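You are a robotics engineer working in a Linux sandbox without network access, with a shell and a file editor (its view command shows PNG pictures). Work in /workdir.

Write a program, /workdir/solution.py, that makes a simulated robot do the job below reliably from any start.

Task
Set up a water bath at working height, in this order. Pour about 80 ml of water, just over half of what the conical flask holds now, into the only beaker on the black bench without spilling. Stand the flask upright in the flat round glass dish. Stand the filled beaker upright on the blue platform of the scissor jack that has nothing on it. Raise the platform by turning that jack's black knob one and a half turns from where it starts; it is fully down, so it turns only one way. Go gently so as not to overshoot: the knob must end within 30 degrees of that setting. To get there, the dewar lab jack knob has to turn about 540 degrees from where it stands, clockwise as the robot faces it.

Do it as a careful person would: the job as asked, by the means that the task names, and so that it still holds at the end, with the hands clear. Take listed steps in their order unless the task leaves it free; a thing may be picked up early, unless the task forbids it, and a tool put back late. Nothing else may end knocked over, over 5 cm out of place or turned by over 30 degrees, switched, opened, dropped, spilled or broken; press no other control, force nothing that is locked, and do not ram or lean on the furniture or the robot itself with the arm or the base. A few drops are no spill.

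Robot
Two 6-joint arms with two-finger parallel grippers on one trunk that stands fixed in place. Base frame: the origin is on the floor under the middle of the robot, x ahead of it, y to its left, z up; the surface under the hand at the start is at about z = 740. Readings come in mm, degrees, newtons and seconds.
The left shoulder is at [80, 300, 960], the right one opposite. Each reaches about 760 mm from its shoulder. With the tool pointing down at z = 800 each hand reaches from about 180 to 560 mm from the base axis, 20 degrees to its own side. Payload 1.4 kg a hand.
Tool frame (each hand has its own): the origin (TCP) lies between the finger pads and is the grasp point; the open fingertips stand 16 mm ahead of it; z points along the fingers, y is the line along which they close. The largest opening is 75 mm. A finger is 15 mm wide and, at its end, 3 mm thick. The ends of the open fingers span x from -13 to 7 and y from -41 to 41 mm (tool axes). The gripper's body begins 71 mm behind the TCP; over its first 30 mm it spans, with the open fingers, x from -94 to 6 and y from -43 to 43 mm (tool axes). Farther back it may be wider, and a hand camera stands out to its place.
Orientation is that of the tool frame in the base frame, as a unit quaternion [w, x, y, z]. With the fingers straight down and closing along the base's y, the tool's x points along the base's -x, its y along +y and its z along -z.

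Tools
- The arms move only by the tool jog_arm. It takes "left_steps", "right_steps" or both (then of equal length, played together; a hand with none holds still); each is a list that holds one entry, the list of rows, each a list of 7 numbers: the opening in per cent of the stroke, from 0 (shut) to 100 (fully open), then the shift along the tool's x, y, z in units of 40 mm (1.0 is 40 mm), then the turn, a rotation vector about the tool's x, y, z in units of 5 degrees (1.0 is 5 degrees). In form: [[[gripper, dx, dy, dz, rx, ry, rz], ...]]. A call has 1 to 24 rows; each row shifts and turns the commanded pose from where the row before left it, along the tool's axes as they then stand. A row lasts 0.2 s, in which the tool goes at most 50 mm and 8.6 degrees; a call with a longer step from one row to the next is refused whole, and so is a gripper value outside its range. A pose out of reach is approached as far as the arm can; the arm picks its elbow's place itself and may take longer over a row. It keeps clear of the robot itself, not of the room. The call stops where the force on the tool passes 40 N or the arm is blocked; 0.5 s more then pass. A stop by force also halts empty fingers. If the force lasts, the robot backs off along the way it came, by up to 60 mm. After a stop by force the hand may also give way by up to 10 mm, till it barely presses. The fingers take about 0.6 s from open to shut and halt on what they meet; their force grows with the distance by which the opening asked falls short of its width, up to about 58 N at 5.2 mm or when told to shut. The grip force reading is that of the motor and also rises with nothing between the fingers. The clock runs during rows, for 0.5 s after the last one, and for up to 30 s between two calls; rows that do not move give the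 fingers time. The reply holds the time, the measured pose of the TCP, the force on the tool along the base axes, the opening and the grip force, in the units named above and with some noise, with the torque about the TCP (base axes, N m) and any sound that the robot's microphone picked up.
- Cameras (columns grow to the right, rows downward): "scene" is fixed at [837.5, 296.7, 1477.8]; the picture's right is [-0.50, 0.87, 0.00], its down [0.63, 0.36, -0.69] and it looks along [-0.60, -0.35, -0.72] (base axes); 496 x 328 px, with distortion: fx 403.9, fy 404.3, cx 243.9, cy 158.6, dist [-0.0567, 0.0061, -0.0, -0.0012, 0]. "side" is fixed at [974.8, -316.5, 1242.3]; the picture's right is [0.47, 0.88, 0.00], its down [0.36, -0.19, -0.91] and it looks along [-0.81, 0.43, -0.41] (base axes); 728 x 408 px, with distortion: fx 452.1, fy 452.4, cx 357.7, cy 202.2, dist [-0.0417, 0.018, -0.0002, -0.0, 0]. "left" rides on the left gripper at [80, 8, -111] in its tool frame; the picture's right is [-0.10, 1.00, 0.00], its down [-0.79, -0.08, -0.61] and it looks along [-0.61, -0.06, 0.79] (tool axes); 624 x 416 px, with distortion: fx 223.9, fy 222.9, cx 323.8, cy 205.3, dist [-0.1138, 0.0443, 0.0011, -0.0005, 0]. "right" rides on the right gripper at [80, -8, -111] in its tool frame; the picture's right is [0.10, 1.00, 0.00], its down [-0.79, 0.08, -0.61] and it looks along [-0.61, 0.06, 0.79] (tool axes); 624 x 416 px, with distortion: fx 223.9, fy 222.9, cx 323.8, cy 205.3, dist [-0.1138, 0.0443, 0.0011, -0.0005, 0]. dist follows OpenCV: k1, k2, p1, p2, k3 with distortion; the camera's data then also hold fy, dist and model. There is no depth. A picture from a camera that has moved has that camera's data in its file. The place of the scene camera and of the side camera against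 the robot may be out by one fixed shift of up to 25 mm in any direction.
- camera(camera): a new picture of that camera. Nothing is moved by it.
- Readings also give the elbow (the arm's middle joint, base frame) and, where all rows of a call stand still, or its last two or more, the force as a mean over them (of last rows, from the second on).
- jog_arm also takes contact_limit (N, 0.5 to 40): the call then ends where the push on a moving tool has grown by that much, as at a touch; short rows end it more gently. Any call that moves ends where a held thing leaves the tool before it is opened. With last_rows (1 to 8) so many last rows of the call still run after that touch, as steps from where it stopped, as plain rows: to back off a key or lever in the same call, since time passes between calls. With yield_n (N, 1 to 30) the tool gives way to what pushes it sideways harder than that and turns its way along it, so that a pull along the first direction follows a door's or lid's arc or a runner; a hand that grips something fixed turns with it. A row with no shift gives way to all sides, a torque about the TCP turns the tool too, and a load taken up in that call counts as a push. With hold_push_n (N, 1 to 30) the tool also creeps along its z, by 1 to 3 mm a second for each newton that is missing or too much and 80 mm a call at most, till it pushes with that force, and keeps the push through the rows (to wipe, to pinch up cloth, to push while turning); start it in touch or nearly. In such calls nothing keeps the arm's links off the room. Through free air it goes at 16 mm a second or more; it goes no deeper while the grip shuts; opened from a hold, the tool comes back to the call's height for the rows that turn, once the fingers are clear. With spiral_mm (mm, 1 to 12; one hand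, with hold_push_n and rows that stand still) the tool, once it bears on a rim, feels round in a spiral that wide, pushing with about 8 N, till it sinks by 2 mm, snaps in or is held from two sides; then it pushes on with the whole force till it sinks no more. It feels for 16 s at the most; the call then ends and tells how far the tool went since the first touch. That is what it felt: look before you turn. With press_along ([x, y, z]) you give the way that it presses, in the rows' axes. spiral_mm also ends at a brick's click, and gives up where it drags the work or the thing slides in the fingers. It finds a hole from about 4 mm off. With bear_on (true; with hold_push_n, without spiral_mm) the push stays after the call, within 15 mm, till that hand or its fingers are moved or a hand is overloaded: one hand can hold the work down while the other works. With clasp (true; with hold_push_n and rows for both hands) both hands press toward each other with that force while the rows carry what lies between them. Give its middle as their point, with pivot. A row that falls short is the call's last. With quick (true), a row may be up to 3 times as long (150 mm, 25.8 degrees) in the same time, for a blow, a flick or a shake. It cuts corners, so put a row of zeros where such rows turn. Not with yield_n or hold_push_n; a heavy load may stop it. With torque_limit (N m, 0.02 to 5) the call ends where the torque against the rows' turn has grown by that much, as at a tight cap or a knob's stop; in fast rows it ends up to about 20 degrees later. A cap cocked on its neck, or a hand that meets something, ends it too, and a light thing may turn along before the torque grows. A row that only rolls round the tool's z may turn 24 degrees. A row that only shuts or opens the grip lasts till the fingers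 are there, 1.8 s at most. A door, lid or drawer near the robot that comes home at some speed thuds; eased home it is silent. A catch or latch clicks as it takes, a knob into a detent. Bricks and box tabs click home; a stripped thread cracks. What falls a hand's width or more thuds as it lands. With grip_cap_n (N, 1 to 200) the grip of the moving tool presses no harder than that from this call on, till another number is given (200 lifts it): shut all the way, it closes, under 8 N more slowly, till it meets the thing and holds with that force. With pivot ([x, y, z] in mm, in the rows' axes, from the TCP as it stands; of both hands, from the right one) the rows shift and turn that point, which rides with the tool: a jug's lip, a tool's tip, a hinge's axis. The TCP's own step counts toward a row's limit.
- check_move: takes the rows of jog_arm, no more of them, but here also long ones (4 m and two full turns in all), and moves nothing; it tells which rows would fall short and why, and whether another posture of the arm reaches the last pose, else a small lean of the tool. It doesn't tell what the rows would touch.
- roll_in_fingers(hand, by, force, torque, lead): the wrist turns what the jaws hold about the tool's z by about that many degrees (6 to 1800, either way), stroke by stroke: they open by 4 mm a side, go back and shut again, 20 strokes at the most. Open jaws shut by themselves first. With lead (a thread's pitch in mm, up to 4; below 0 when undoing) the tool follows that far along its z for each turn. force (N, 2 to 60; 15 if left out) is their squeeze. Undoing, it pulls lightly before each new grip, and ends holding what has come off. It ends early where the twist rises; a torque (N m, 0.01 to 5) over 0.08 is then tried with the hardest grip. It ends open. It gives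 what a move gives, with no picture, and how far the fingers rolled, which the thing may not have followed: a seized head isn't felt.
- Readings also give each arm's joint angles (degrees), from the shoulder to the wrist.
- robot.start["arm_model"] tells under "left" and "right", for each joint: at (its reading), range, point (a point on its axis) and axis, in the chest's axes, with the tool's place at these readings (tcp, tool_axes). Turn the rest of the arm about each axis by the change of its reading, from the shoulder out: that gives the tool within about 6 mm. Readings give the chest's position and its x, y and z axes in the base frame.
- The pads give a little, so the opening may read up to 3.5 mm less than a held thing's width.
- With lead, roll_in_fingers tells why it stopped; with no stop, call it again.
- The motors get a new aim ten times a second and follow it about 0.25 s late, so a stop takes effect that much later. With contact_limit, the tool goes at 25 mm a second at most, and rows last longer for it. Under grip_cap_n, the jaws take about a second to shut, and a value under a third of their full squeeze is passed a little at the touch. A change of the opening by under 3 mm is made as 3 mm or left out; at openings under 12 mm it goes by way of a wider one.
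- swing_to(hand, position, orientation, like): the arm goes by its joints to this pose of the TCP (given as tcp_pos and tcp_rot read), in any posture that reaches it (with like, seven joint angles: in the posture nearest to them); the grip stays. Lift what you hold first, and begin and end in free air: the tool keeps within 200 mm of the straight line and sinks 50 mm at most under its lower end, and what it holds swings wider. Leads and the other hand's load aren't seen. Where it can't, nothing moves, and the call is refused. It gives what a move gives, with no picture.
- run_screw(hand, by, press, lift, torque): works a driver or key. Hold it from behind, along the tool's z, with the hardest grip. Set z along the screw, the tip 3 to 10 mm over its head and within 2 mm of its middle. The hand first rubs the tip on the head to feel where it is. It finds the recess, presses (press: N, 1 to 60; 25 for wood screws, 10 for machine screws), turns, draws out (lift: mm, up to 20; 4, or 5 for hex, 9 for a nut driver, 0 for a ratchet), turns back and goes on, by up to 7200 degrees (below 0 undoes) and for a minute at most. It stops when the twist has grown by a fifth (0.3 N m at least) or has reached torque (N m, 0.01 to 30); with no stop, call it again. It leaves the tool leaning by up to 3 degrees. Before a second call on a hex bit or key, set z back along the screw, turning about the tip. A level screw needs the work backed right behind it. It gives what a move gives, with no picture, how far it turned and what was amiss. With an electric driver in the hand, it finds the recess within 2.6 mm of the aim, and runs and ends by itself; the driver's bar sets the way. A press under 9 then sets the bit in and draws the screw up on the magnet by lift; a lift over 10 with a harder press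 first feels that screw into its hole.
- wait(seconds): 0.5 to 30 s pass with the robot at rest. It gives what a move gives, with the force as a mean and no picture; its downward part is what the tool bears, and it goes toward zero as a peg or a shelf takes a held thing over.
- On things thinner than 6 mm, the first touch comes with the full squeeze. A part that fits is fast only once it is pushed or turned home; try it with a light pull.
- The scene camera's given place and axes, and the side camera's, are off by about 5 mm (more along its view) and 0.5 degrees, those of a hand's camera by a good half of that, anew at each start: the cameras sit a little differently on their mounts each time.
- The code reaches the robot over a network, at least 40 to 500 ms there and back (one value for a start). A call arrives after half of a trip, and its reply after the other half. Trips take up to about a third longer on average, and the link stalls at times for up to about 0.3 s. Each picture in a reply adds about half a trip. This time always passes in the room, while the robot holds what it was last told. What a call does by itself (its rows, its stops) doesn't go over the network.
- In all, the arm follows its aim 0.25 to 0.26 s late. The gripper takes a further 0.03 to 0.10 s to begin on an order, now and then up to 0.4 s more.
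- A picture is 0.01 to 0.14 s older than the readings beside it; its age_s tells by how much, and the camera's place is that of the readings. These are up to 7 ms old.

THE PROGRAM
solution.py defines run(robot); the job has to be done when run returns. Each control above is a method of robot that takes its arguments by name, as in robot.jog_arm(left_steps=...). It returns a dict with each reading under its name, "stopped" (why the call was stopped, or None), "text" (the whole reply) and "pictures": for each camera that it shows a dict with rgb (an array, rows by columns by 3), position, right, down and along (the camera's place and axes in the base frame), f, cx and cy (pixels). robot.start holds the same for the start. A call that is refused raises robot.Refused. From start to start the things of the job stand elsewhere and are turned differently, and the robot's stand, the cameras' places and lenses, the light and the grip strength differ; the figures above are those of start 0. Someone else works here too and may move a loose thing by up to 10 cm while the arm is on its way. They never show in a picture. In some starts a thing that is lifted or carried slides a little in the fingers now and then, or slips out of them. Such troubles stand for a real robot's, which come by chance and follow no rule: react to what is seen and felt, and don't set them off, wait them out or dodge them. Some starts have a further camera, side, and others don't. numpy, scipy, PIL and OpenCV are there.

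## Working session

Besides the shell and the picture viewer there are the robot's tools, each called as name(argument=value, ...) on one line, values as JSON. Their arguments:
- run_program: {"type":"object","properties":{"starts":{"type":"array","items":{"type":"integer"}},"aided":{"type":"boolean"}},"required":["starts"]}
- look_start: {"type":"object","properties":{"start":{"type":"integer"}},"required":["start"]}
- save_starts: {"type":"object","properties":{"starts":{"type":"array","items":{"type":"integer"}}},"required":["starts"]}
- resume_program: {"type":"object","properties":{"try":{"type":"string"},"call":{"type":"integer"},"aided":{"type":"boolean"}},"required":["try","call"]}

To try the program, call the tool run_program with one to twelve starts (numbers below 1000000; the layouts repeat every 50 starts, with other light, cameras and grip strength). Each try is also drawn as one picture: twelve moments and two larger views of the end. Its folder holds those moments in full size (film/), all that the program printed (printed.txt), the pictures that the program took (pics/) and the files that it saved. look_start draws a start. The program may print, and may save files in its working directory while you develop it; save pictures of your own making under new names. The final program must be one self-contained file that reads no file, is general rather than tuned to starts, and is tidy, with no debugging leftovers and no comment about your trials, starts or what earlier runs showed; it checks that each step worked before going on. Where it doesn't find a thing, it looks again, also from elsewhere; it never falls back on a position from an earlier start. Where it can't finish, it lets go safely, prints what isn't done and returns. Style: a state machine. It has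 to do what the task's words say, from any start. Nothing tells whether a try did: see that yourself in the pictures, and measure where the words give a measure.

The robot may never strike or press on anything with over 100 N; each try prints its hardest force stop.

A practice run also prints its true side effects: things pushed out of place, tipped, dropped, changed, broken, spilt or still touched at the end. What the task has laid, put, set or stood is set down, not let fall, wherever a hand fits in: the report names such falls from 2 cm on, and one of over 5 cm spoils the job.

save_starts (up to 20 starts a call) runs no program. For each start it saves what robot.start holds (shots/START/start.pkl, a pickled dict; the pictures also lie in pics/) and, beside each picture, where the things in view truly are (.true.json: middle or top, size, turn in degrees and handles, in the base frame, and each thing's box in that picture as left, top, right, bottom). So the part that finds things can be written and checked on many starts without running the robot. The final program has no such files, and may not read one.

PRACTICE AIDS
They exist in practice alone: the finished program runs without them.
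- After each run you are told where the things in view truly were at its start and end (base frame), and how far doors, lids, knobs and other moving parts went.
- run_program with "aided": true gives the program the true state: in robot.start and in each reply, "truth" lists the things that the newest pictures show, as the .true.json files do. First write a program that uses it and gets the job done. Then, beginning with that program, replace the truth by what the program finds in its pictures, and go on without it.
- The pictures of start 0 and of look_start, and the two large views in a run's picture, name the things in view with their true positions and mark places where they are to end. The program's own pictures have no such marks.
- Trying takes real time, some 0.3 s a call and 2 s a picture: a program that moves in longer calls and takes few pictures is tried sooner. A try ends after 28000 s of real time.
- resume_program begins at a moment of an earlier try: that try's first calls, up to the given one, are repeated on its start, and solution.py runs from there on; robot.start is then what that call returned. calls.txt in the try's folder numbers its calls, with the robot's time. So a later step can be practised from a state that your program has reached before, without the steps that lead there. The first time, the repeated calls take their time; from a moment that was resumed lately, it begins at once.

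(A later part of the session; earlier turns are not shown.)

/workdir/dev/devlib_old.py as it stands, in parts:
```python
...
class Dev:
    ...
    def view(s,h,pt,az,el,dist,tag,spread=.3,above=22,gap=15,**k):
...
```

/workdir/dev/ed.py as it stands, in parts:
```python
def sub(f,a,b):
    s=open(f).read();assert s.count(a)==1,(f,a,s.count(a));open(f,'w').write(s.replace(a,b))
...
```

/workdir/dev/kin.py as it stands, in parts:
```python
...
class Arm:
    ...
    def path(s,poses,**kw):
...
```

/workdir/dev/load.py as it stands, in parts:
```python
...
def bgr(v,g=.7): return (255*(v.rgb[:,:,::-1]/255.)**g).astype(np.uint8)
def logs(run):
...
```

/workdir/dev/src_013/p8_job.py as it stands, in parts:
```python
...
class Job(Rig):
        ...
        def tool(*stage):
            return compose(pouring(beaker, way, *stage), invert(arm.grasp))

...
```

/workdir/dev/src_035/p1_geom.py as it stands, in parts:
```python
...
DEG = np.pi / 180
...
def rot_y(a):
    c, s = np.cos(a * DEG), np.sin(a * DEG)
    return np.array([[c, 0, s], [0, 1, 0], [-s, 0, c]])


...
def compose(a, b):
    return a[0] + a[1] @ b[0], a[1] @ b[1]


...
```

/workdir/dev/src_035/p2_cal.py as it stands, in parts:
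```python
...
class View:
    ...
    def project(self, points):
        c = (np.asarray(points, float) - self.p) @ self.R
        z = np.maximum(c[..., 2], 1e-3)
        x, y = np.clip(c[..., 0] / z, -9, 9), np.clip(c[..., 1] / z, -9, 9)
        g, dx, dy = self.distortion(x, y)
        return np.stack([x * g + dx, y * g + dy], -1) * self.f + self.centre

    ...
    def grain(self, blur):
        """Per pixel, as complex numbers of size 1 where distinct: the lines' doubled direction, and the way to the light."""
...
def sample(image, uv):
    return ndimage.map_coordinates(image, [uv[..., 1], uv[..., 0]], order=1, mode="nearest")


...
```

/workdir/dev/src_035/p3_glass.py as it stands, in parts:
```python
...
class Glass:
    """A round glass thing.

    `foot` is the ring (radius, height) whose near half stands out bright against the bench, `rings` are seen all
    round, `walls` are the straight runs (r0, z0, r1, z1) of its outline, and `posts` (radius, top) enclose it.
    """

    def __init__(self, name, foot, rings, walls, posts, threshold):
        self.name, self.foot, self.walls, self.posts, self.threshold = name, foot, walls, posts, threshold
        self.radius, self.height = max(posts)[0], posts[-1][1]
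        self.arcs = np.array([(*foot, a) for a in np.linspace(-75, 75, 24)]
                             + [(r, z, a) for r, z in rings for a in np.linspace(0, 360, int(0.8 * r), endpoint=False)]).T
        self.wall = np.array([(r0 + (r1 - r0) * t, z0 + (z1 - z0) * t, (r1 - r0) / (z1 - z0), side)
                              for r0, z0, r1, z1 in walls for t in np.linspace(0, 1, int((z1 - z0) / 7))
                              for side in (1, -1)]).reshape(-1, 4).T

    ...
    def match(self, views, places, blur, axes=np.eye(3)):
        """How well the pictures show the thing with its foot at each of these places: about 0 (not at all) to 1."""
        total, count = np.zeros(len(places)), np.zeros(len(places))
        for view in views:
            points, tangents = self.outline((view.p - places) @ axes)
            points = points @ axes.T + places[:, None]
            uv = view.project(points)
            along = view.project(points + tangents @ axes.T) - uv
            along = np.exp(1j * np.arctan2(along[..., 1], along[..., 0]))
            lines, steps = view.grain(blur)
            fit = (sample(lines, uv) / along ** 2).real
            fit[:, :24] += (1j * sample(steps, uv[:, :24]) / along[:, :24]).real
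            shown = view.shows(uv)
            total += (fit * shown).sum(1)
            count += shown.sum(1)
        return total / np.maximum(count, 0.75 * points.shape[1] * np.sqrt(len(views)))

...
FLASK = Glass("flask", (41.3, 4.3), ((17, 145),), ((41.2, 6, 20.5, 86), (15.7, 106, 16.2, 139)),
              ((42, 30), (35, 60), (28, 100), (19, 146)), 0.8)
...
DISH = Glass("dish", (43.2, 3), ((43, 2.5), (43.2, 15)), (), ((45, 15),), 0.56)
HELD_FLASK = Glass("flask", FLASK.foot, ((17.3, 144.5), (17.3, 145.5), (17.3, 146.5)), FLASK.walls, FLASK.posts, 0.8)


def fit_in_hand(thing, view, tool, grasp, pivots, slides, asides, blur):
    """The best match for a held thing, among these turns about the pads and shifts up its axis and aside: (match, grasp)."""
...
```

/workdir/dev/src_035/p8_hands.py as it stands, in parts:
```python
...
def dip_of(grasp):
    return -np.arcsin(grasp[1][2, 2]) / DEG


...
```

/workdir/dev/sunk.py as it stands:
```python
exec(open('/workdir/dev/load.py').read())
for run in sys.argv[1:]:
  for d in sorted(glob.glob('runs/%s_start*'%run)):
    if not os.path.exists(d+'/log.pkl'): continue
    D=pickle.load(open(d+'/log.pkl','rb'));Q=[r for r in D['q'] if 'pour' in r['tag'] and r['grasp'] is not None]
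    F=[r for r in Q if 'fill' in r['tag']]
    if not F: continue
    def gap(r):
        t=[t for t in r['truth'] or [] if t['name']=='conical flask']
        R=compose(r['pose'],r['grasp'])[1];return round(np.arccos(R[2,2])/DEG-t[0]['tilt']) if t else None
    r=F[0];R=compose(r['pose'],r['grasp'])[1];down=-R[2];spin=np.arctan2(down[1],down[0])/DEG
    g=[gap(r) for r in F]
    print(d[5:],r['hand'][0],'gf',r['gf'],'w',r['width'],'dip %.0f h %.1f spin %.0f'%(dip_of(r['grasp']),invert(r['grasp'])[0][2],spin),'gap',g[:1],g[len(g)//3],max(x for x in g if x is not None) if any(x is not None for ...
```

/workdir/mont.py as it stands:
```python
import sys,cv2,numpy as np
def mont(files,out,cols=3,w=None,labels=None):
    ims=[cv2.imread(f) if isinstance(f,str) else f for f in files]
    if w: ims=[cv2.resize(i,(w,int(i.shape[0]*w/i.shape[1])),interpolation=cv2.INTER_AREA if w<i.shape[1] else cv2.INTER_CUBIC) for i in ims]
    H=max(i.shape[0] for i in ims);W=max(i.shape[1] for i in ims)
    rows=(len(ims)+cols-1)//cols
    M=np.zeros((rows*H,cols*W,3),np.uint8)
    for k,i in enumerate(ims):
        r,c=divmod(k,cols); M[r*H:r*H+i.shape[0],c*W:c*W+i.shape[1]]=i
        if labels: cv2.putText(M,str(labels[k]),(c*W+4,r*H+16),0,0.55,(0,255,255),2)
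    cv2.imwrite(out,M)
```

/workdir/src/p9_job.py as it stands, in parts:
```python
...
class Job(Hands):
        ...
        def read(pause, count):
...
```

run_program(starts=[110,111,114,118], aided=true)

```text
start 110: the program ran to its end; ended at 211 s after 161 calls; force stops 0; side effects: none; picture: runs/037_start110/film.png
truly, at the start (base frame, mm): conical flask middle [530.0, -182.0, 812.0], turned 4.0 degrees; lab beaker middle [350.0, 230.0, 787.0], turned 177.0 degrees; petri dish middle [421.0, -315.0, 747.0], turned -117.0 degrees; dewar lab jack top top [530.0, 0.0, 796.0], turned -90.0 degrees; dewar lab jack knob middle [433.0, 0.0, 768.0], turned to -0.0 degrees (shut 0.0, open 5040.0); lid middle [590.0, 360.0, 829.0], turned -90.0 degrees; wiping cloth middle [407.0, 478.0, 741.0], its own corners [[284.0, 604.0, 741.0], [280.0, 365.0, 741.0], [521.0, 358.0, 741.0], [526.0, 597.0, 741.0]], 100% lying open; silica sand jar middle [590.0, 360.0, 786.0], turned -90.0 degrees; soapy water tray middle [578.0, -400.0, 761.0], turned -90.0 degrees; lid middle [590.0, 440.0, 829.0], turned -90.0 degrees; silica gel jar middle [590.0, 440.0, 786.0], turned -90.0 degrees; front organiser lid middle [697.0, 277.0, 896.0], turned to -0.0 degrees (shut 0.0, open 100.0); lab thermometer middle [310.0, -550.0, 745.0], turned -90.0 degrees; dewar lab jack thrust collar middle [440.0, 0.0, 768.0], slid to -0.0 (shut -2.0, open 70.0); marker pen middle [380.0, -600.0, 749.0], turned -90.0 degrees; dewar lab jack upper inner arm middle [498.0, 0.0, 779.0], turned to -0.0 degrees (shut -2.0, open 62.0)
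truly, at the end (base frame, mm): conical flask middle [534.0, -180.0, 812.0], turned 3.0 degrees; lab beaker middle [350.0, 230.0, 787.0], turned 177.0 degrees; petri dish middle [421.0, -315.0, 747.0], turned -117.0 degrees; dewar lab jack top top [530.0, 0.0, 796.0], turned -90.0 degrees; dewar lab jack knob middle [433.0, 0.0, 768.0], turned to -0.0 degrees (shut 0.0, open 5040.0); lid middle [590.0, 360.0, 829.0], turned -90.0 degrees; lid middle [590.0, 440.0, 829.0], turned -90.0 degrees; front organiser lid middle [697.0, 277.0, 896.0], turned to -0.0 degrees (shut 0.0, open 100.0); silica sand jar middle [590.0, 360.0, 786.0], turned -90.0 degrees; soapy water tray middle [578.0, -400.0, 761.0], turned -90.0 degrees; silica gel jar middle [590.0, 440.0, 786.0], turned -90.0 degrees; wiping cloth middle [407.0, 478.0, 741.0], its own corners [[284.0, 604.0, 741.0], [280.0, 365.0, 741.0], [521.0, 358.0, 741.0], [526.0, 597.0, 741.0]], 100% lying open; slit foam collar middle [765.0, -386.0, 907.0]; foam pad middle [762.0, -384.0, 882.0]; second organiser lid middle [754.0, 277.0, 896.0], turned to -0.0 degrees (shut 0.0, open 100.0); lab thermometer middle [310.0, -550.0, 745.0], turned -90.0 degrees
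truly, parts that move: dewar lab jack knob turns from 0 (shut) to 5040 (open) degrees: -0 at the start, -0 to -0 on the way, -0 at the end; front organiser lid turns from 0 (shut) to 100 (open) degrees: -0 at the start, -0 to -0 on the way, -0 at the end; dewar lab jack thrust collar slides from -2 (shut) to 70 (open) mm: -0 at the start, -0 to -0 on the way, -0 at the end; dewar lab jack upper inner arm turns from -2 (shut) to 62 (open) degrees: -0 at the start, -0 to -0 on the way, -0 at the end; dewar lab jack platform slides from 0 (shut) to 126 (open) mm: -0 at the start, -0 to -0 on the way, -0 at the end; dewar lab jack lower inner arm turns from -2 (shut) to 62 (open) degrees: -0 at the start, -0 to -0 on the way, -0 at the end; dewar lab jack upper outer arm turns from -2 (shut) to 62 (open) degrees: -0 at the start, -0 to -0 on the way, -0 at the end; dewar lab jack lower outer arm turns from -2 (shut) to 62 (open) degrees: -0 at the start, -0 to -0 on the way, -0 at the end
mode [0] gauge 78.38281524688168

start 111: the program ran to its end; ended at 231 s after 175 calls; force stops 0; side effects: spilled 6 ml or g; something was spilt; picture: runs/037_start111/film.png
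truly, at the start (base frame, mm): conical flask middle [535.0, -201.0, 812.0], turned 41.0 degrees; lab beaker middle [408.0, 217.0, 787.0], turned 102.0 degrees; petri dish middle [374.0, -307.0, 747.0], turned 119.0 degrees; dewar lab jack top top [480.0, 0.0, 796.0], turned -90.0 degrees; dewar lab jack knob middle [383.0, 0.0, 768.0], turned to -0.0 degrees (shut 0.0, open 5040.0); lid middle [540.0, 360.0, 829.0], turned -90.0 degrees; silica sand jar middle [540.0, 360.0, 786.0], turned -90.0 degrees; lid middle [540.0, 440.0, 829.0], turned -90.0 degrees; soapy water tray middle [528.0, -400.0, 761.0], turned -90.0 degrees; silica gel jar middle [540.0, 440.0, 786.0], turned -90.0 degrees; wiping cloth middle [357.0, 478.0, 741.0], its own corners [[234.0, 604.0, 741.0], [230.0, 365.0, 741.0], [471.0, 358.0, 741.0], [476.0, 597.0, 741.0]], 100% lying open; front organiser lid middle [647.0, 277.0, 896.0], turned to -0.0 degrees (shut 0.0, open 100.0); second organiser lid middle [704.0, 277.0, 896.0], turned to -0.0 degrees (shut 0.0, open 100.0); ultrasonic cleaner start key middle [704.0, -293.0, 815.0], slid to -0.0 (shut 0.0, open 2.0); dewar lab jack thrust collar middle [390.0, 0.0, 768.0], slid to -0.0 (shut -2.0, open 70.0); dewar lab jack platform middle [480.0, 0.0, 793.0], slid to -0.0 (shut 0.0, open 126.0)
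truly, at the end (base frame, mm): conical flask middle [538.0, -199.0, 812.0], turned 41.0 degrees; lab beaker middle [408.0, 217.0, 787.0], turned 102.0 degrees; petri dish middle [374.0, -307.0, 747.0], turned 119.0 degrees; dewar lab jack top top [480.0, 0.0, 796.0], turned -90.0 degrees; dewar lab jack knob middle [383.0, 0.0, 768.0], turned to -0.0 degrees (shut 0.0, open 5040.0); lid middle [540.0, 360.0, 829.0], turned -90.0 degrees; lid middle [540.0, 440.0, 829.0], turned -90.0 degrees; front organiser lid middle [647.0, 277.0, 896.0], turned to -0.0 degrees (shut 0.0, open 100.0); silica sand jar middle [540.0, 360.0, 786.0], turned -90.0 degrees; silica gel jar middle [540.0, 440.0, 786.0], turned -90.0 degrees; soapy water tray middle [528.0, -400.0, 761.0], turned -90.0 degrees; slit foam collar middle [715.0, -386.0, 907.0]; second organiser lid middle [704.0, 277.0, 896.0], turned to -0.0 degrees (shut 0.0, open 100.0); foam pad middle [712.0, -384.0, 882.0]; ultrasonic cleaner lid middle [712.0, -396.0, 867.0], turned to -0.0 degrees (shut 0.0, open 100.0); wiping cloth middle [357.0, 478.0, 741.0], its own corners [[234.0, 604.0, 741.0], [230.0, 365.0, 741.0], [471.0, 358.0, 741.0], [476.0, 597.0, 741.0]], 100% lying open
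truly, parts that move: dewar lab jack knob turns from 0 (shut) to 5040 (open) degrees: -0 at the start, -0 to -0 on the way, -0 at the end; front organiser lid turns from 0 (shut) to 100 (open) degrees: -0 at the start, -0 to -0 on the way, -0 at the end; second organiser lid turns from 0 (shut) to 100 (open) degrees: -0 at the start, -0 to -0 on the way, -0 at the end; ultrasonic cleaner start key slides from 0 (shut) to 2 (open) mm: -0 at the start, -0 to -0 on the way, -0 at the end; dewar lab jack thrust collar slides from -2 (shut) to 70 (open) mm: -0 at the start, -0 to -0 on the way, -0 at the end; dewar lab jack platform slides from 0 (shut) to 126 (open) mm: -0 at the start, -0 to -0 on the way, -0 at the end; dewar lab jack lower inner arm turns from -2 (shut) to 62 (open) degrees: -0 at the start, -0 to -0 on the way, -0 at the end; dewar lab jack upper outer arm turns from -2 (shut) to 62 (open) degrees: -0 at the start, -0 to -0 on the way, -0 at the end
mode [0] gauge 75.77005473865228

start 114: the program ran to its end; ended at 358 s after 268 calls; force stops 0; side effects: none; picture: runs/037_start114/film.png
truly, at the start (base frame, mm): conical flask middle [611.0, -181.0, 812.0], turned 119.0 degrees; lab beaker middle [377.0, 164.0, 787.0], turned -134.0 degrees; petri dish middle [421.0, -295.0, 747.0], turned -109.0 degrees; dewar lab jack top top [580.0, 0.0, 796.0], turned -90.0 degrees; dewar lab jack knob middle [483.0, 0.0, 768.0], turned to -0.0 degrees (shut 0.0, open 5040.0); wiping cloth middle [457.0, 478.0, 741.0], its own corners [[334.0, 604.0, 741.0], [330.0, 365.0, 741.0], [571.0, 358.0, 741.0], [576.0, 597.0, 741.0]], 100% lying open; lid middle [640.0, 360.0, 829.0], turned -90.0 degrees; silica sand jar middle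 [640.0, 360.0, 786.0], turned -90.0 degrees; soapy water tray middle [628.0, -400.0, 761.0], turned -90.0 degrees; lid middle [640.0, 440.0, 829.0], turned -90.0 degrees; lab thermometer middle [360.0, -550.0, 745.0], turned -90.0 degrees; silica gel jar middle [640.0, 440.0, 786.0], turned -90.0 degrees; marker pen middle [430.0, -600.0, 749.0], turned -90.0 degrees; dewar lab jack thrust collar middle [490.0, 0.0, 768.0], slid to -0.0 (shut -2.0, open 70.0); front organiser lid middle [747.0, 277.0, 896.0], turned to -0.0 degrees (shut 0.0, open 100.0); dewar lab jack lower inner arm middle [536.0, 0.0, 764.0], turned to -0.0 degrees (shut -2.0, open 62.0)
truly, at the end (base frame, mm): conical flask middle [633.0, -169.0, 812.0], turned 118.0 degrees; lab beaker middle [377.0, 164.0, 787.0], turned -134.0 degrees; petri dish middle [421.0, -295.0, 747.0], turned -109.0 degrees; dewar lab jack top top [580.0, 0.0, 796.0], turned -90.0 degrees; dewar lab jack knob middle [483.0, 0.0, 768.0], turned to -0.0 degrees (shut 0.0, open 5040.0); lid middle [640.0, 360.0, 829.0], turned -90.0 degrees; lid middle [640.0, 440.0, 829.0], turned -90.0 degrees; wiping cloth middle [457.0, 478.0, 741.0], its own corners [[334.0, 604.0, 741.0], [330.0, 365.0, 741.0], [571.0, 358.0, 741.0], [576.0, 597.0, 741.0]], 100% lying open; silica sand jar middle [640.0, 360.0, 786.0], turned -90.0 degrees; silica gel jar middle [640.0, 440.0, 786.0], turned -90.0 degrees; front organiser lid middle [747.0, 277.0, 896.0], turned to -0.0 degrees (shut 0.0, open 100.0); soapy water tray middle [628.0, -400.0, 761.0], turned -90.0 degrees; lab thermometer middle [360.0, -550.0, 745.0], turned -90.0 degrees; marker pen middle [430.0, -600.0, 749.0], turned -90.0 degrees; second organiser lid middle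 [804.0, 277.0, 896.0], turned to -0.0 degrees (shut 0.0, open 100.0); slit foam collar middle [815.0, -386.0, 907.0]
truly, parts that move: dewar lab jack knob turns from 0 (shut) to 5040 (open) degrees: -0 at the start, -0 to -0 on the way, -0 at the end; dewar lab jack thrust collar slides from -2 (shut) to 70 (open) mm: -0 at the start, -0 to -0 on the way, -0 at the end; front organiser lid turns from 0 (shut) to 100 (open) degrees: -0 at the start, -0 to -0 on the way, -0 at the end; dewar lab jack lower inner arm turns from -2 (shut) to 62 (open) degrees: -0 at the start, -0 to -0 on the way, -0 at the end; dewar lab jack platform slides from 0 (shut) to 126 (open) mm: -0 at the start, -0 to -0 on the way, -0 at the end; dewar lab jack upper outer arm turns from -2 (shut) to 62 (open) degrees: -0 at the start, -0 to -0 on the way, -0 at the end; dewar lab jack lower outer arm turns from -2 (shut) to 62 (open) degrees: -0 at the start, -0 to -0 on the way, -0 at the end; second organiser lid turns from 0 (shut) to 100 (open) degrees: -0 at the start, -0 to -0 on the way, -0 at the end
Trouble: injected
mode [1] gauge 84.47925643275025

start 118: the program ran to its end; ended at 428 s after 283 calls; force stops 0; side effects: none; picture: runs/037_start118/film.png
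truly, at the start (base frame, mm): conical flask middle [646.0, -244.0, 812.0], turned -149.0 degrees; lab beaker middle [389.0, 191.0, 787.0], turned 56.0 degrees; petri dish middle [438.0, -220.0, 747.0], turned 69.0 degrees; dewar lab jack top top [580.0, -50.0, 796.0], turned -90.0 degrees; dewar lab jack knob middle [483.0, -50.0, 768.0], turned to -0.0 degrees (shut 0.0, open 5040.0); wiping cloth middle [457.0, 428.0, 741.0], its own corners [[334.0, 554.0, 741.0], [330.0, 315.0, 741.0], [571.0, 308.0, 741.0], [576.0, 547.0, 741.0]], 100% lying open; lid middle [640.0, 310.0, 829.0], turned -90.0 degrees; lid middle [640.0, 390.0, 829.0], turned -90.0 degrees; silica sand jar middle [640.0, 310.0, 786.0], turned -90.0 degrees; silica gel jar middle [640.0, 390.0, 786.0], turned -90.0 degrees; dewar lab jack thrust collar middle [490.0, -50.0, 768.0], slid to -0.0 (shut -2.0, open 70.0); soapy water tray middle [628.0, -450.0, 761.0], turned -90.0 degrees; dewar lab jack lower inner arm middle [536.0, -50.0, 764.0], turned to -0.0 degrees (shut -2.0, open 62.0); dewar lab jack upper inner arm middle [548.0, -50.0, 779.0], turned to -0.0 degrees (shut -2.0, open 62.0); dewar lab jack platform middle [580.0, -50.0, 793.0], slid to -0.0 (shut 0.0, open 126.0); lab thermometer middle [360.0, -600.0, 745.0], turned -90.0 degrees
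truly, at the end (base frame, mm): conical flask middle [630.0, -250.0, 812.0], turned -150.0 degrees; lab beaker middle [389.0, 191.0, 787.0], turned 56.0 degrees; petri dish middle [438.0, -220.0, 747.0], turned 69.0 degrees; dewar lab jack top top [580.0, -50.0, 796.0], turned -90.0 degrees; dewar lab jack knob middle [483.0, -50.0, 768.0], turned to -0.0 degrees (shut 0.0, open 5040.0); lid middle [640.0, 390.0, 829.0], turned -90.0 degrees; lid middle [640.0, 310.0, 829.0], turned -90.0 degrees; wiping cloth middle [457.0, 428.0, 741.0], its own corners [[334.0, 554.0, 741.0], [330.0, 315.0, 741.0], [571.0, 308.0, 741.0], [576.0, 547.0, 741.0]], 100% lying open; silica gel jar middle [640.0, 390.0, 786.0], turned -90.0 degrees; silica sand jar middle [640.0, 310.0, 786.0], turned -90.0 degrees; front organiser lid middle [747.0, 227.0, 896.0], turned to -0.0 degrees (shut 0.0, open 100.0); soapy water tray middle [628.0, -450.0, 761.0], turned -90.0 degrees; lab thermometer middle [360.0, -600.0, 745.0], turned -90.0 degrees; dewar lab jack thrust collar middle [490.0, -50.0, 768.0], slid to -0.0 (shut -2.0, open 70.0); slit foam collar middle [815.0, -436.0, 907.0]
truly, parts that move: dewar lab jack knob turns from 0 (shut) to 5040 (open) degrees: -0 at the start, -0 to -0 on the way, -0 at the end; dewar lab jack thrust collar slides from -2 (shut) to 70 (open) mm: -0 at the start, -0 to -0 on the way, -0 at the end; dewar lab jack lower inner arm turns from -2 (shut) to 62 (open) degrees: -0 at the start, -0 to -0 on the way, -0 at the end; dewar lab jack upper inner arm turns from -2 (shut) to 62 (open) degrees: -0 at the start, -0 to -0 on the way, -0 at the end; dewar lab jack platform slides from 0 (shut) to 126 (open) mm: -0 at the start, -0 to -0 on the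 way, -0 at the end; front organiser lid turns from 0 (shut) to 100 (open) degrees: -0 at the start, -0 to -0 on the way, -0 at the end; dewar lab jack upper outer arm turns from -2 (shut) to 62 (open) degrees: -0 at the start, -0 to -0 on the way, -0 at the end; dewar lab jack lower outer arm turns from -2 (shut) to 62 (open) degrees: -0 at the start, -0 to -0 on the way, -0 at the end
Trouble: injected
mode [1] gauge 88.83385727979922
```

```bash
cd /workdir; python3 dev/sunk.py 037; for s in 114 118; do grep "ML\|inject" runs/037_start$s/trace.txt | grep -v "^ .*inject" | awk '{printf "%s@%s/%s(%s) ",$3,$7,$9,$5}'; echo; echo; done; cat > dev/pf.py <<'EOF'
exec(open('/workdir/dev/load.py').read())
def fits(l,g):
    kept=fit_in_hand(HELD_FLASK,l['v'],l['pose'],g,(-3,0,3),np.arange(-6,8,1.5),(-1,0,1),1.2)
    low=fit_in_hand(HELD_FLASK,l['v'],l['pose'],g,(-3,0,3),np.arange(-36,-11,1.5),(-1,0,1),1.2)
    sw=fit_in_hand(HELD_FLASK,l['v'],l['pose'],g,range(14,48,2),np.arange(-9,7,3),(-1,0,1),1.2)
    return '%.2f/%.2f/%.2f(%.0f)'%(kept[0],low[0],sw[0],dip_of(sw[1]))
for d in sys.argv[1:]:
    D=logs(d);out=[]
    L=[l for l in D['views'] if l['thing']=='flask' and (dip_of(l['grasp'])<45)]
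    for l in (L if len(L)<6 else L[:2]+L[2:-1:7]+L[-1:]):
        g=l['grasp'];g=compose((np.zeros(3),rot_y(15-dip_of(g))),g) if dip_of(g)>30 else g
        out.append('t%.0f '%(np.arccos(compose(l['pose'],l['grasp'])[1][2,2])/DEG)+fits(l,g))
    print(d,'dip %.0f ref %.0f'%(dip_of(L[0]['grasp']),dip_of(g)),' '.join(out))
EOF
python3 dev/pf.py 037_start110 037_start111 035_start119 037_start114 037_start118 036_start116 036_start119 036_start121 036_start127 035_start121 034_start116 033_start127 032_start127
```

```text
037_start110 r gf 53.9 w 34.8 dip 38 h 119.2 spin 59 gap [0] 0 0
037_start111 r gf 56.0 w 35.0 dip 38 h 120.2 spin 59 gap [2] 2 2
037_start114 r gf 51.8 w 34.9 dip 15 h 115.1 spin 59 gap [0] 2 2
037_start118 r gf 53.4 w 36.0 dip 15 h 116.8 spin 59 gap [-1] 2 3
0.0@71.9/71(2.75) 0.0@73.6/72(2.75) 0.0@75.4/74(2.75) 0.0@77.3/76(2.75) 0.0@79.2/78(2.75) 0.0@81.2/80(2.75) 0.0@82.5/81(2.75) 27.9@84.6/83(2.75) !!@/() 9.6@71.6/72(2.75) 10.5@72.6/73(2.75) 10.5@74.1/75(2.75) 10.5@75.6/76(2.75) 10.5@76.7/78(2.75) 10.5@78.1/79(2.75) 10.5@79.4/80(2.75) 9.6@80.5/81(2.75) 0.0@81.9/82(2.75) 16.5@83.5/84(2.75) 20.9@84.9/86(2.75) 0.0@86.2/87(2.75) 28.7@88.2/89(2.75) 72.3@89.6/90(2.75) 74.0@89.6/90(2.75) 77.5@89.6/90(2.75) 83.6@89.9/90(2.75) 83.6@89.9/90(2.75) 84.5@83.6/82(2.75) 84.5@83.6/82(2.75) 84.5@83.6/82(2.75) 

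0.0@71.7/73(3.50) 0.0@74.0/75(3.50) 0.0@75.3/76(3.50) 0.0@77.2/78(3.50) 0.0@78.8/80(3.50) 0.0@80.9/82(3.50) 21.8@82.7/83(3.50) 34.0@83.9/85(3.50) !!@/() 30.5@71.6/70(2.75) 27.0@72.5/71(2.75) 27.0@74.1/72(2.75) 29.6@75.4/74(2.75) 27.9@76.7/75(2.75) 29.6@78.0/76(2.75) 29.6@79.6/77(2.75) 30.5@80.6/79(2.75) 28.7@82.0/80(2.75) 30.5@83.2/81(2.75) 29.6@84.2/82(2.75) 29.6@85.7/84(2.75) 30.5@86.7/84(2.75) 36.6@88.1/86(2.75) 51.4@89.6/87(2.75) 61.0@90.7/88(2.75) 61.8@90.7/88(2.75) 69.7@91.3/89(2.75) 69.7@91.3/89(2.75) 73.2@91.7/89(2.75) 74.0@91.7/89(2.75) 81.0@92.5/90(2.75) 81.9@92.5/90(2.75) 88.8@85.8/84(2.75) 88.8@85.8/84(2.75) 88.8@85.8/84(2.75) 

037_start110 dip 38 ref 61 t0 0.43/0.12/0.44(47) t54 0.46/0.31/0.69(37) t71 0.48/0.19/0.52(43) t84 0.47/0.19/0.57(37) t83 0.36/0.11/0.59(37) t1 0.25/0.19/0.34(35)
037_start111 dip 38 ref 69 t0 0.40/0.18/0.52(42) t54 0.53/0.20/0.79(46) t72 0.46/0.27/0.71(40) t85 0.52/0.23/0.74(40) t90 0.39/0.29/0.73(40) t91 0.43/0.29/0.68(40) t1 0.22/0.25/0.49(49)
035_start119 dip 14 ref 14 t0 0.39/0.10/0.31(-28) t55 0.46/0.23/0.31(0) t1 0.18/0.11/0.27(-28)
037_start114 dip 15 ref 15 t0 0.28/0.11/0.22(-11) t55 0.49/0.15/0.37(1) t72 0.52/0.16/0.31(1) t85 0.50/0.13/0.31(1) t76 0.52/0.16/0.20(1) t85 0.54/0.08/0.30(1) t90 0.42/0.08/0.26(1) t0 0.32/0.18/0.20(-13)
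037_start118 dip 15 ref 19 t0 0.40/0.19/0.24(-19) t55 0.54/0.21/0.42(1) t72 0.51/0.21/0.41(1) t84 0.54/0.12/0.38(1) t75 0.50/0.18/0.27(1) t84 0.48/0.13/0.27(1) t91 0.47/0.17/0.32(1) t86 0.51/0.14/0.24(1) t1 0.41/0.15/0.28(5)
036_start116 dip 15 ref 25 t0 0.43/0.13/0.28(-19) t55 0.52/0.13/0.26(1) t72 0.41/0.10/0.22(1) t84 0.47/0.09/0.27(1) t90 0.44/0.16/0.23(1) t85 0.44/0.15/0.16(1) t0 0.41/0.09/0.23(11)
036_start119 dip 15 ref 19 t0 0.41/0.11/0.26(-15) t55 0.36/0.11/0.18(1) t72 0.35/0.14/0.19(1) t84 0.34/0.14/0.21(1) t90 0.31/0.21/0.18(1) t1 0.44/0.12/0.30(-25)
036_start121 dip 15 ref 20 t0 0.42/0.13/0.22(1) t55 0.47/0.05/0.21(1) t72 0.60/0.28/0.37(1) t84 0.48/0.22/0.31(1) t90 0.50/0.27/0.27(1) t84 0.45/0.24/0.29(1) t0 0.36/0.17/0.30(6)
036_start127 dip 15 ref 15 t0 0.31/0.14/0.28(-25) t55 0.37/0.10/0.23(1) t72 0.39/0.12/0.12(-3) t84 0.37/0.09/0.18(-27) t88 0.43/0.16/0.24(-1) t0 0.30/0.11/0.21(-25)
035_start121 dip 15 ref 25 t0 0.36/0.16/0.24(1) t55 0.47/0.17/0.17(1) t1 0.39/0.15/0.26(1)
034_start116 dip 15 ref 64 t0 0.35/0.15/0.28(-25) t55 0.41/0.25/0.23(1) t1 0.38/0.20/0.17(-19) t1 0.42/0.23/0.58(42)
033_start127 dip 15 ref 25 t0 0.32/0.11/0.19(-29) t55 0.49/0.19/0.27(1) t1 0.37/0.07/0.11(11)
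032_start127 dip 15 ref 25 t0 0.30/0.19/0.25(-27) t55 0.51/0.18/0.26(1) t1 0.35/0.06/0.13(11)
```

```bash
cd /workdir; sed -i 's/range(14,48,2)/range(-46,-13,2)/; s/rot_y(15-dip_of(g))/rot_y(dip_of(g)-15)/; s/dip_of(l\[.grasp.\])<45/dip_of(l["grasp"])<40/' dev/pf.py; python3 dev/pf.py 037_start110 037_start111 035_start119 037_start114 037_start118 036_start116 036_start119 036_start121 036_start127 035_start121 034_start116 033_start127 032_start127 | cut -c1-220
```

```text
037_start110 dip 38 ref 15 t0 0.05/0.05/0.51(49) t54 0.35/0.20/0.69(37) t71 0.25/0.04/0.52(43) t84 0.23/0.03/0.57(37) t83 0.23/0.03/0.59(37) t1 0.07/0.07/0.34(35)
037_start111 dip 38 ref 15 t0 0.21/0.11/0.51(43) t54 0.29/0.08/0.78(47) t72 0.28/0.23/0.68(41) t85 0.32/0.29/0.72(41) t90 0.34/0.20/0.69(41) t91 0.42/0.14/0.66(41) t85 0.32/0.26/0.69(39)
035_start119 dip 14 ref 14 t0 0.39/0.10/0.37(50) t55 0.46/0.23/0.62(58) t1 0.18/0.11/0.51(56)
037_start114 dip 15 ref 15 t0 0.28/0.11/0.50(55) t55 0.49/0.15/0.48(49) t72 0.52/0.16/0.54(49) t85 0.50/0.13/0.50(51) t76 0.52/0.16/0.49(49) t85 0.54/0.08/0.50(47) t90 0.42/0.08/0.50(53) t0 0.32/0.18/0.46(49)
037_start118 dip 15 ref 19 t0 0.40/0.19/0.39(45) t55 0.54/0.21/0.49(57) t72 0.51/0.21/0.50(47) t84 0.54/0.12/0.53(47) t75 0.50/0.18/0.51(59) t84 0.48/0.13/0.62(51) t91 0.47/0.17/0.55(53) t86 0.51/0.14/0.65(53) t1 0.41/0.
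036_start116 dip 15 ref 25 t0 0.43/0.13/0.51(49) t55 0.52/0.13/0.65(49) t72 0.41/0.10/0.54(59) t84 0.47/0.09/0.50(43) t90 0.44/0.16/0.46(41) t85 0.44/0.15/0.51(43) t0 0.41/0.09/0.39(71)
036_start119 dip 15 ref 19 t0 0.41/0.11/0.44(61) t55 0.36/0.11/0.41(49) t72 0.35/0.14/0.35(59) t84 0.34/0.14/0.43(51) t90 0.31/0.21/0.47(51) t1 0.44/0.12/0.40(41)
036_start121 dip 15 ref 20 t0 0.42/0.13/0.39(45) t55 0.47/0.05/0.43(45) t72 0.60/0.28/0.45(51) t84 0.48/0.22/0.37(39) t90 0.50/0.27/0.33(43) t84 0.45/0.24/0.37(41) t0 0.36/0.17/0.42(64)
036_start127 dip 15 ref 15 t0 0.31/0.14/0.49(57) t55 0.37/0.10/0.40(61) t72 0.39/0.12/0.27(53) t84 0.37/0.09/0.29(47) t88 0.43/0.16/0.43(41) t0 0.30/0.11/0.39(49)
035_start121 dip 15 ref 25 t0 0.36/0.16/0.40(45) t55 0.47/0.17/0.51(49) t1 0.39/0.15/0.45(45)
034_start116 dip 15 ref 15 t0 0.35/0.15/0.45(51) t55 0.41/0.25/0.40(59) t1 0.38/0.20/0.36(47) t1 0.20/0.25/0.59(41)
033_start127 dip 15 ref 25 t0 0.32/0.11/0.51(59) t55 0.49/0.19/0.50(45) t1 0.37/0.07/0.38(41)
032_start127 dip 15 ref 25 t0 0.30/0.19/0.53(57) t55 0.51/0.18/0.41(39) t1 0.35/0.06/0.40(69)
```

```bash
cd /workdir; cat > dev/pf.py <<'EOF'
exec(open('/workdir/dev/load.py').read())
M=Glass('m',(17.3,145),((17.3,144.5),(17.3,145.5),(17.3,146.5),(16,145),(16,146)),(),FLASK.posts,.8)
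def ringmatch(view,tool,grasp,r=17.0):
    best=(0,)
    a=np.linspace(0,360,40,endpoint=False)*DEG;P=np.c_[r*np.cos(a),r*np.sin(a),145+0*a];T=np.c_[-np.sin(a),np.cos(a),0*a]
    lines,_=view.grain(0.8);out={}
    for pv in range(-45,13,3):
        sh=np.array([grasp[0]+s*grasp[1][:,2]+(0,y,0)+f*grasp[1][:,0] for s in np.arange(-6,7,1.) for y in (-1,-.5,0,.5,1) for f in (-3,0,3)])@rot_y(pv).T
        A=tool[1]@rot_y(pv)@grasp[1];pts=(tool[0]+sh@tool[1].T)[:,None]+P@A.T
        uv=view.project(pts);al=view.project(pts+T@A.T)-uv;w=np.linalg.norm(al,axis=2);al=np.exp(1j*np.arctan2(al[...,1],al[...,0]))
        out[pv]=((sample(lines,uv)/al**2).real).mean(1).max()
    return out
ims=[]
for d in sys.argv[1:]:
    D=logs(d);out=[]
    L=[l for l in D['views'] if l['thing']=='flask' and (dip_of(l['grasp'])<40)]
    for l in (L if len(L)<6 else L[:2]+L[2:-1:9]+L[-1:]):
        g=l['grasp'];g=compose((np.zeros(3),rot_y(dip_of(g)-15)),g)
        o=ringmatch(l['v'],l['pose'],g);b=max(o,key=o.get)
        out.append('t%.0f %d:%.2f/%.2f'%(np.arccos(compose(l['pose'],l['grasp'])[1][2,2])/DEG,15-b,o[b],max(o[-3],o[0],o[3],o[-6])))
        if len(ims)<24 and len(out)<4: ims.append(cv2.resize(bgr(l['v'])[190:270,280:360],None,fx=2.5,fy=2.5,interpolation=cv2.INTER_CUBIC))
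    print(d,'dip %.0f'%(dip_of(L[0]['grasp'])),' | '.join(out))
cv2.imwrite('v/s.png',np.vstack([np.hstack(ims[i:i+6]) for i in range(0,18,6)]))
EOF
python3 dev/pf.py 037_start110 037_start111 035_start119 037_start114 037_start118 036_start116 036_start119 036_start121 036_start127 035_start121 034_start116 033_start127 032_start127 | cut -c1-220
```

```text
037_start110 dip 38 t0 60:0.09/0.02 | t54 48:0.78/0.44 | t71 30:0.44/0.27 | t86 30:0.43/0.21 | t83 42:0.47/0.33 | t1 30:0.07/0.02
037_start111 dip 38 t0 60:0.20/0.08 | t54 48:0.74/0.34 | t72 33:0.54/0.31 | t88 33:0.72/0.33 | t84 33:0.66/0.30 | t85 33:0.63/0.26
035_start119 dip 14 t0 6:0.45/0.42 | t55 18:0.62/0.62 | t1 45:0.47/0.24
037_start114 dip 15 t0 48:0.30/0.28 | t55 3:0.65/0.64 | t72 18:0.71/0.71 | t0 45:0.35/0.29 | t81 9:0.61/0.60 | t90 9:0.61/0.60 | t0 24:0.40/0.39
037_start118 dip 15 t0 48:0.66/0.44 | t55 12:0.75/0.75 | t72 12:0.70/0.70 | t0 9:0.49/0.48 | t81 15:0.64/0.64 | t91 21:0.60/0.60 | t86 15:0.64/0.64 | t1 9:0.49/0.48
036_start116 dip 15 t0 48:0.72/0.52 | t55 12:0.78/0.78 | t72 15:0.59/0.59 | t87 15:0.60/0.60 | t91 18:0.55/0.55 | t0 21:0.55/0.55
036_start119 dip 15 t0 18:0.45/0.45 | t55 12:0.39/0.39 | t72 9:0.43/0.41 | t87 21:0.42/0.42 | t84 21:0.31/0.31 | t1 15:0.42/0.42
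036_start121 dip 15 t0 18:0.47/0.47 | t55 6:0.58/0.55 | t72 15:0.78/0.78 | t87 12:0.51/0.51 | t91 21:0.59/0.59 | t0 15:0.47/0.47
036_start127 dip 15 t0 12:0.43/0.43 | t55 24:0.57/0.56 | t72 9:0.52/0.52 | t86 18:0.47/0.47 | t82 15:0.40/0.40 | t0 15:0.40/0.40
035_start121 dip 15 t0 18:0.48/0.48 | t55 15:0.61/0.61 | t1 24:0.47/0.46
034_start116 dip 15 t0 48:0.74/0.43 | t55 18:0.63/0.63 | t1 27:0.42/0.38 | t1 48:0.60/0.31
033_start127 dip 15 t0 12:0.40/0.40 | t55 15:0.58/0.58 | t1 24:0.42/0.41
032_start127 dip 15 t0 12:0.38/0.38 | t55 9:0.59/0.58 | t1 15:0.45/0.45
```

View /workdir/v/s.png

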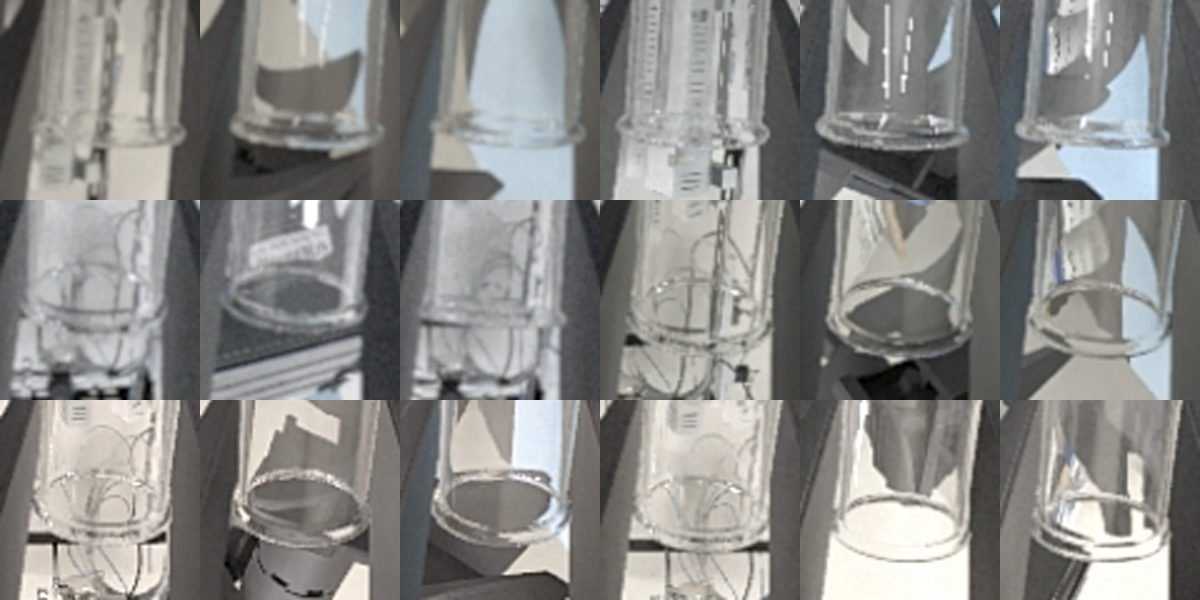

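```bash
cd /workdir; python3 - <<'EOF'
exec(open('/workdir/dev/ed.py').read())
f='/workdir/src/p3_glass.py'
sub(f,'''    `foot` is the ring (radius, height) whose near half stands out bright against the bench, `rings` are seen all
    round,''','''    `foot`, if any, is the ring (radius, height) whose near half stands out bright against the bench, `rings` are seen
    all round,''')
sub(f,'''        self.arcs = np.array([(*foot, a) for a in np.linspace(-75, 75, 24)]
                             + [(r, z, a) for r, z in rings for a in np.linspace(0, 360, int(0.8 * r), endpoint=False)]).T
''','''        near_half = [(*foot, a) for a in np.linspace(-75, 75, 24)] if foot else []
        self.on_foot = np.s_[:, :len(near_half)]
        self.arcs = np.array(near_half + [(r, z, a + 9 * i) for i, (r, z) in enumerate(rings)
                                          for a in np.linspace(0, 360, int(0.8 * r), endpoint=False)]).T
''')
sub(f,"fit[:, :24] += (1j * sample(steps, uv[:, :24]) / along[:, :24]).real","fit[self.on_foot] += (1j * sample(steps, uv[self.on_foot]) / along[self.on_foot]).real")
sub(f,"FLASK.walls, FLASK.posts, 0.8)\n","FLASK.walls, FLASK.posts, 0.8)\nMOUTH = Glass(\"flask\", None, ((17, 145),) * 3, (), FLASK.posts, 0.4)\n")
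EOF
cat > dev/pf.py <<'EOF'
exec(open('/workdir/dev/load.py').read())
A=dict(p=[],u=[])
for d in sorted(sum([glob.glob('/workdir/runs/%s_start*'%r) for r in '032 033 034 035 036 037'.split()],[])):
    d=os.path.basename(d);D=logs(d)
    for l in [l for l in D['views'] if l['thing']=='flask' and 'pour' in l['tag']]:
        if np.arccos(compose(l['pose'],l['grasp'])[1][2,2])/DEG<40: continue
        g=l['grasp'];piv=dip_of(g)>30;g=compose((np.zeros(3),rot_y(dip_of(g)-15)),g)
        k,s=(fit_in_hand(MOUTH,l['v'],l['pose'],g,pv,np.arange(-6,7,1.),(-1,0,1),0.8) for pv in (range(-9,7,3),range(-39,-14,3)))
        k2,s2=(fit_in_hand(HELD_FLASK,l['v'],l['pose'],g,pv,np.arange(-6,7,1.5),(-1,0,1),1.2) for pv in (range(-9,7,3),range(-39,-14,3)))
        A['p' if piv else 'u'].append((s[0]-k[0],s2[0]-k2[0],dip_of(s[1]),dip_of(s2[1]),k[0],s[0]))
for k,v in A.items():
    v=np.array(v);v=np.c_[v,v[:,0]+v[:,1]];print(k,len(v));print(np.percentile(v,[0,5,50,95,100],axis=0))
EOF
python3 dev/pf.py
```

```text
p 48
[[ 0.18  0.23 33.   36.    0.14  0.5   0.5 ]
 [ 0.21  0.24 33.   36.    0.2   0.55  0.54]
 [ 0.31  0.3  48.   39.    0.3   0.65  0.61]
 [ 0.49  0.35 48.   48.    0.41  0.7   0.75]
 [ 0.5   0.37 54.   48.    0.48  0.71  0.76]]
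u 179
[[-0.35 -0.18 30.   30.    0.27  0.08 -0.49]
 [-0.29 -0.15 30.   39.    0.34  0.2  -0.43]
 [-0.12  0.   48.   48.    0.62  0.49 -0.12]
 [-0.    0.12 51.   54.    0.75  0.62  0.09]
 [ 0.08  0.19 54.   54.    0.83  0.66  0.21]]
```

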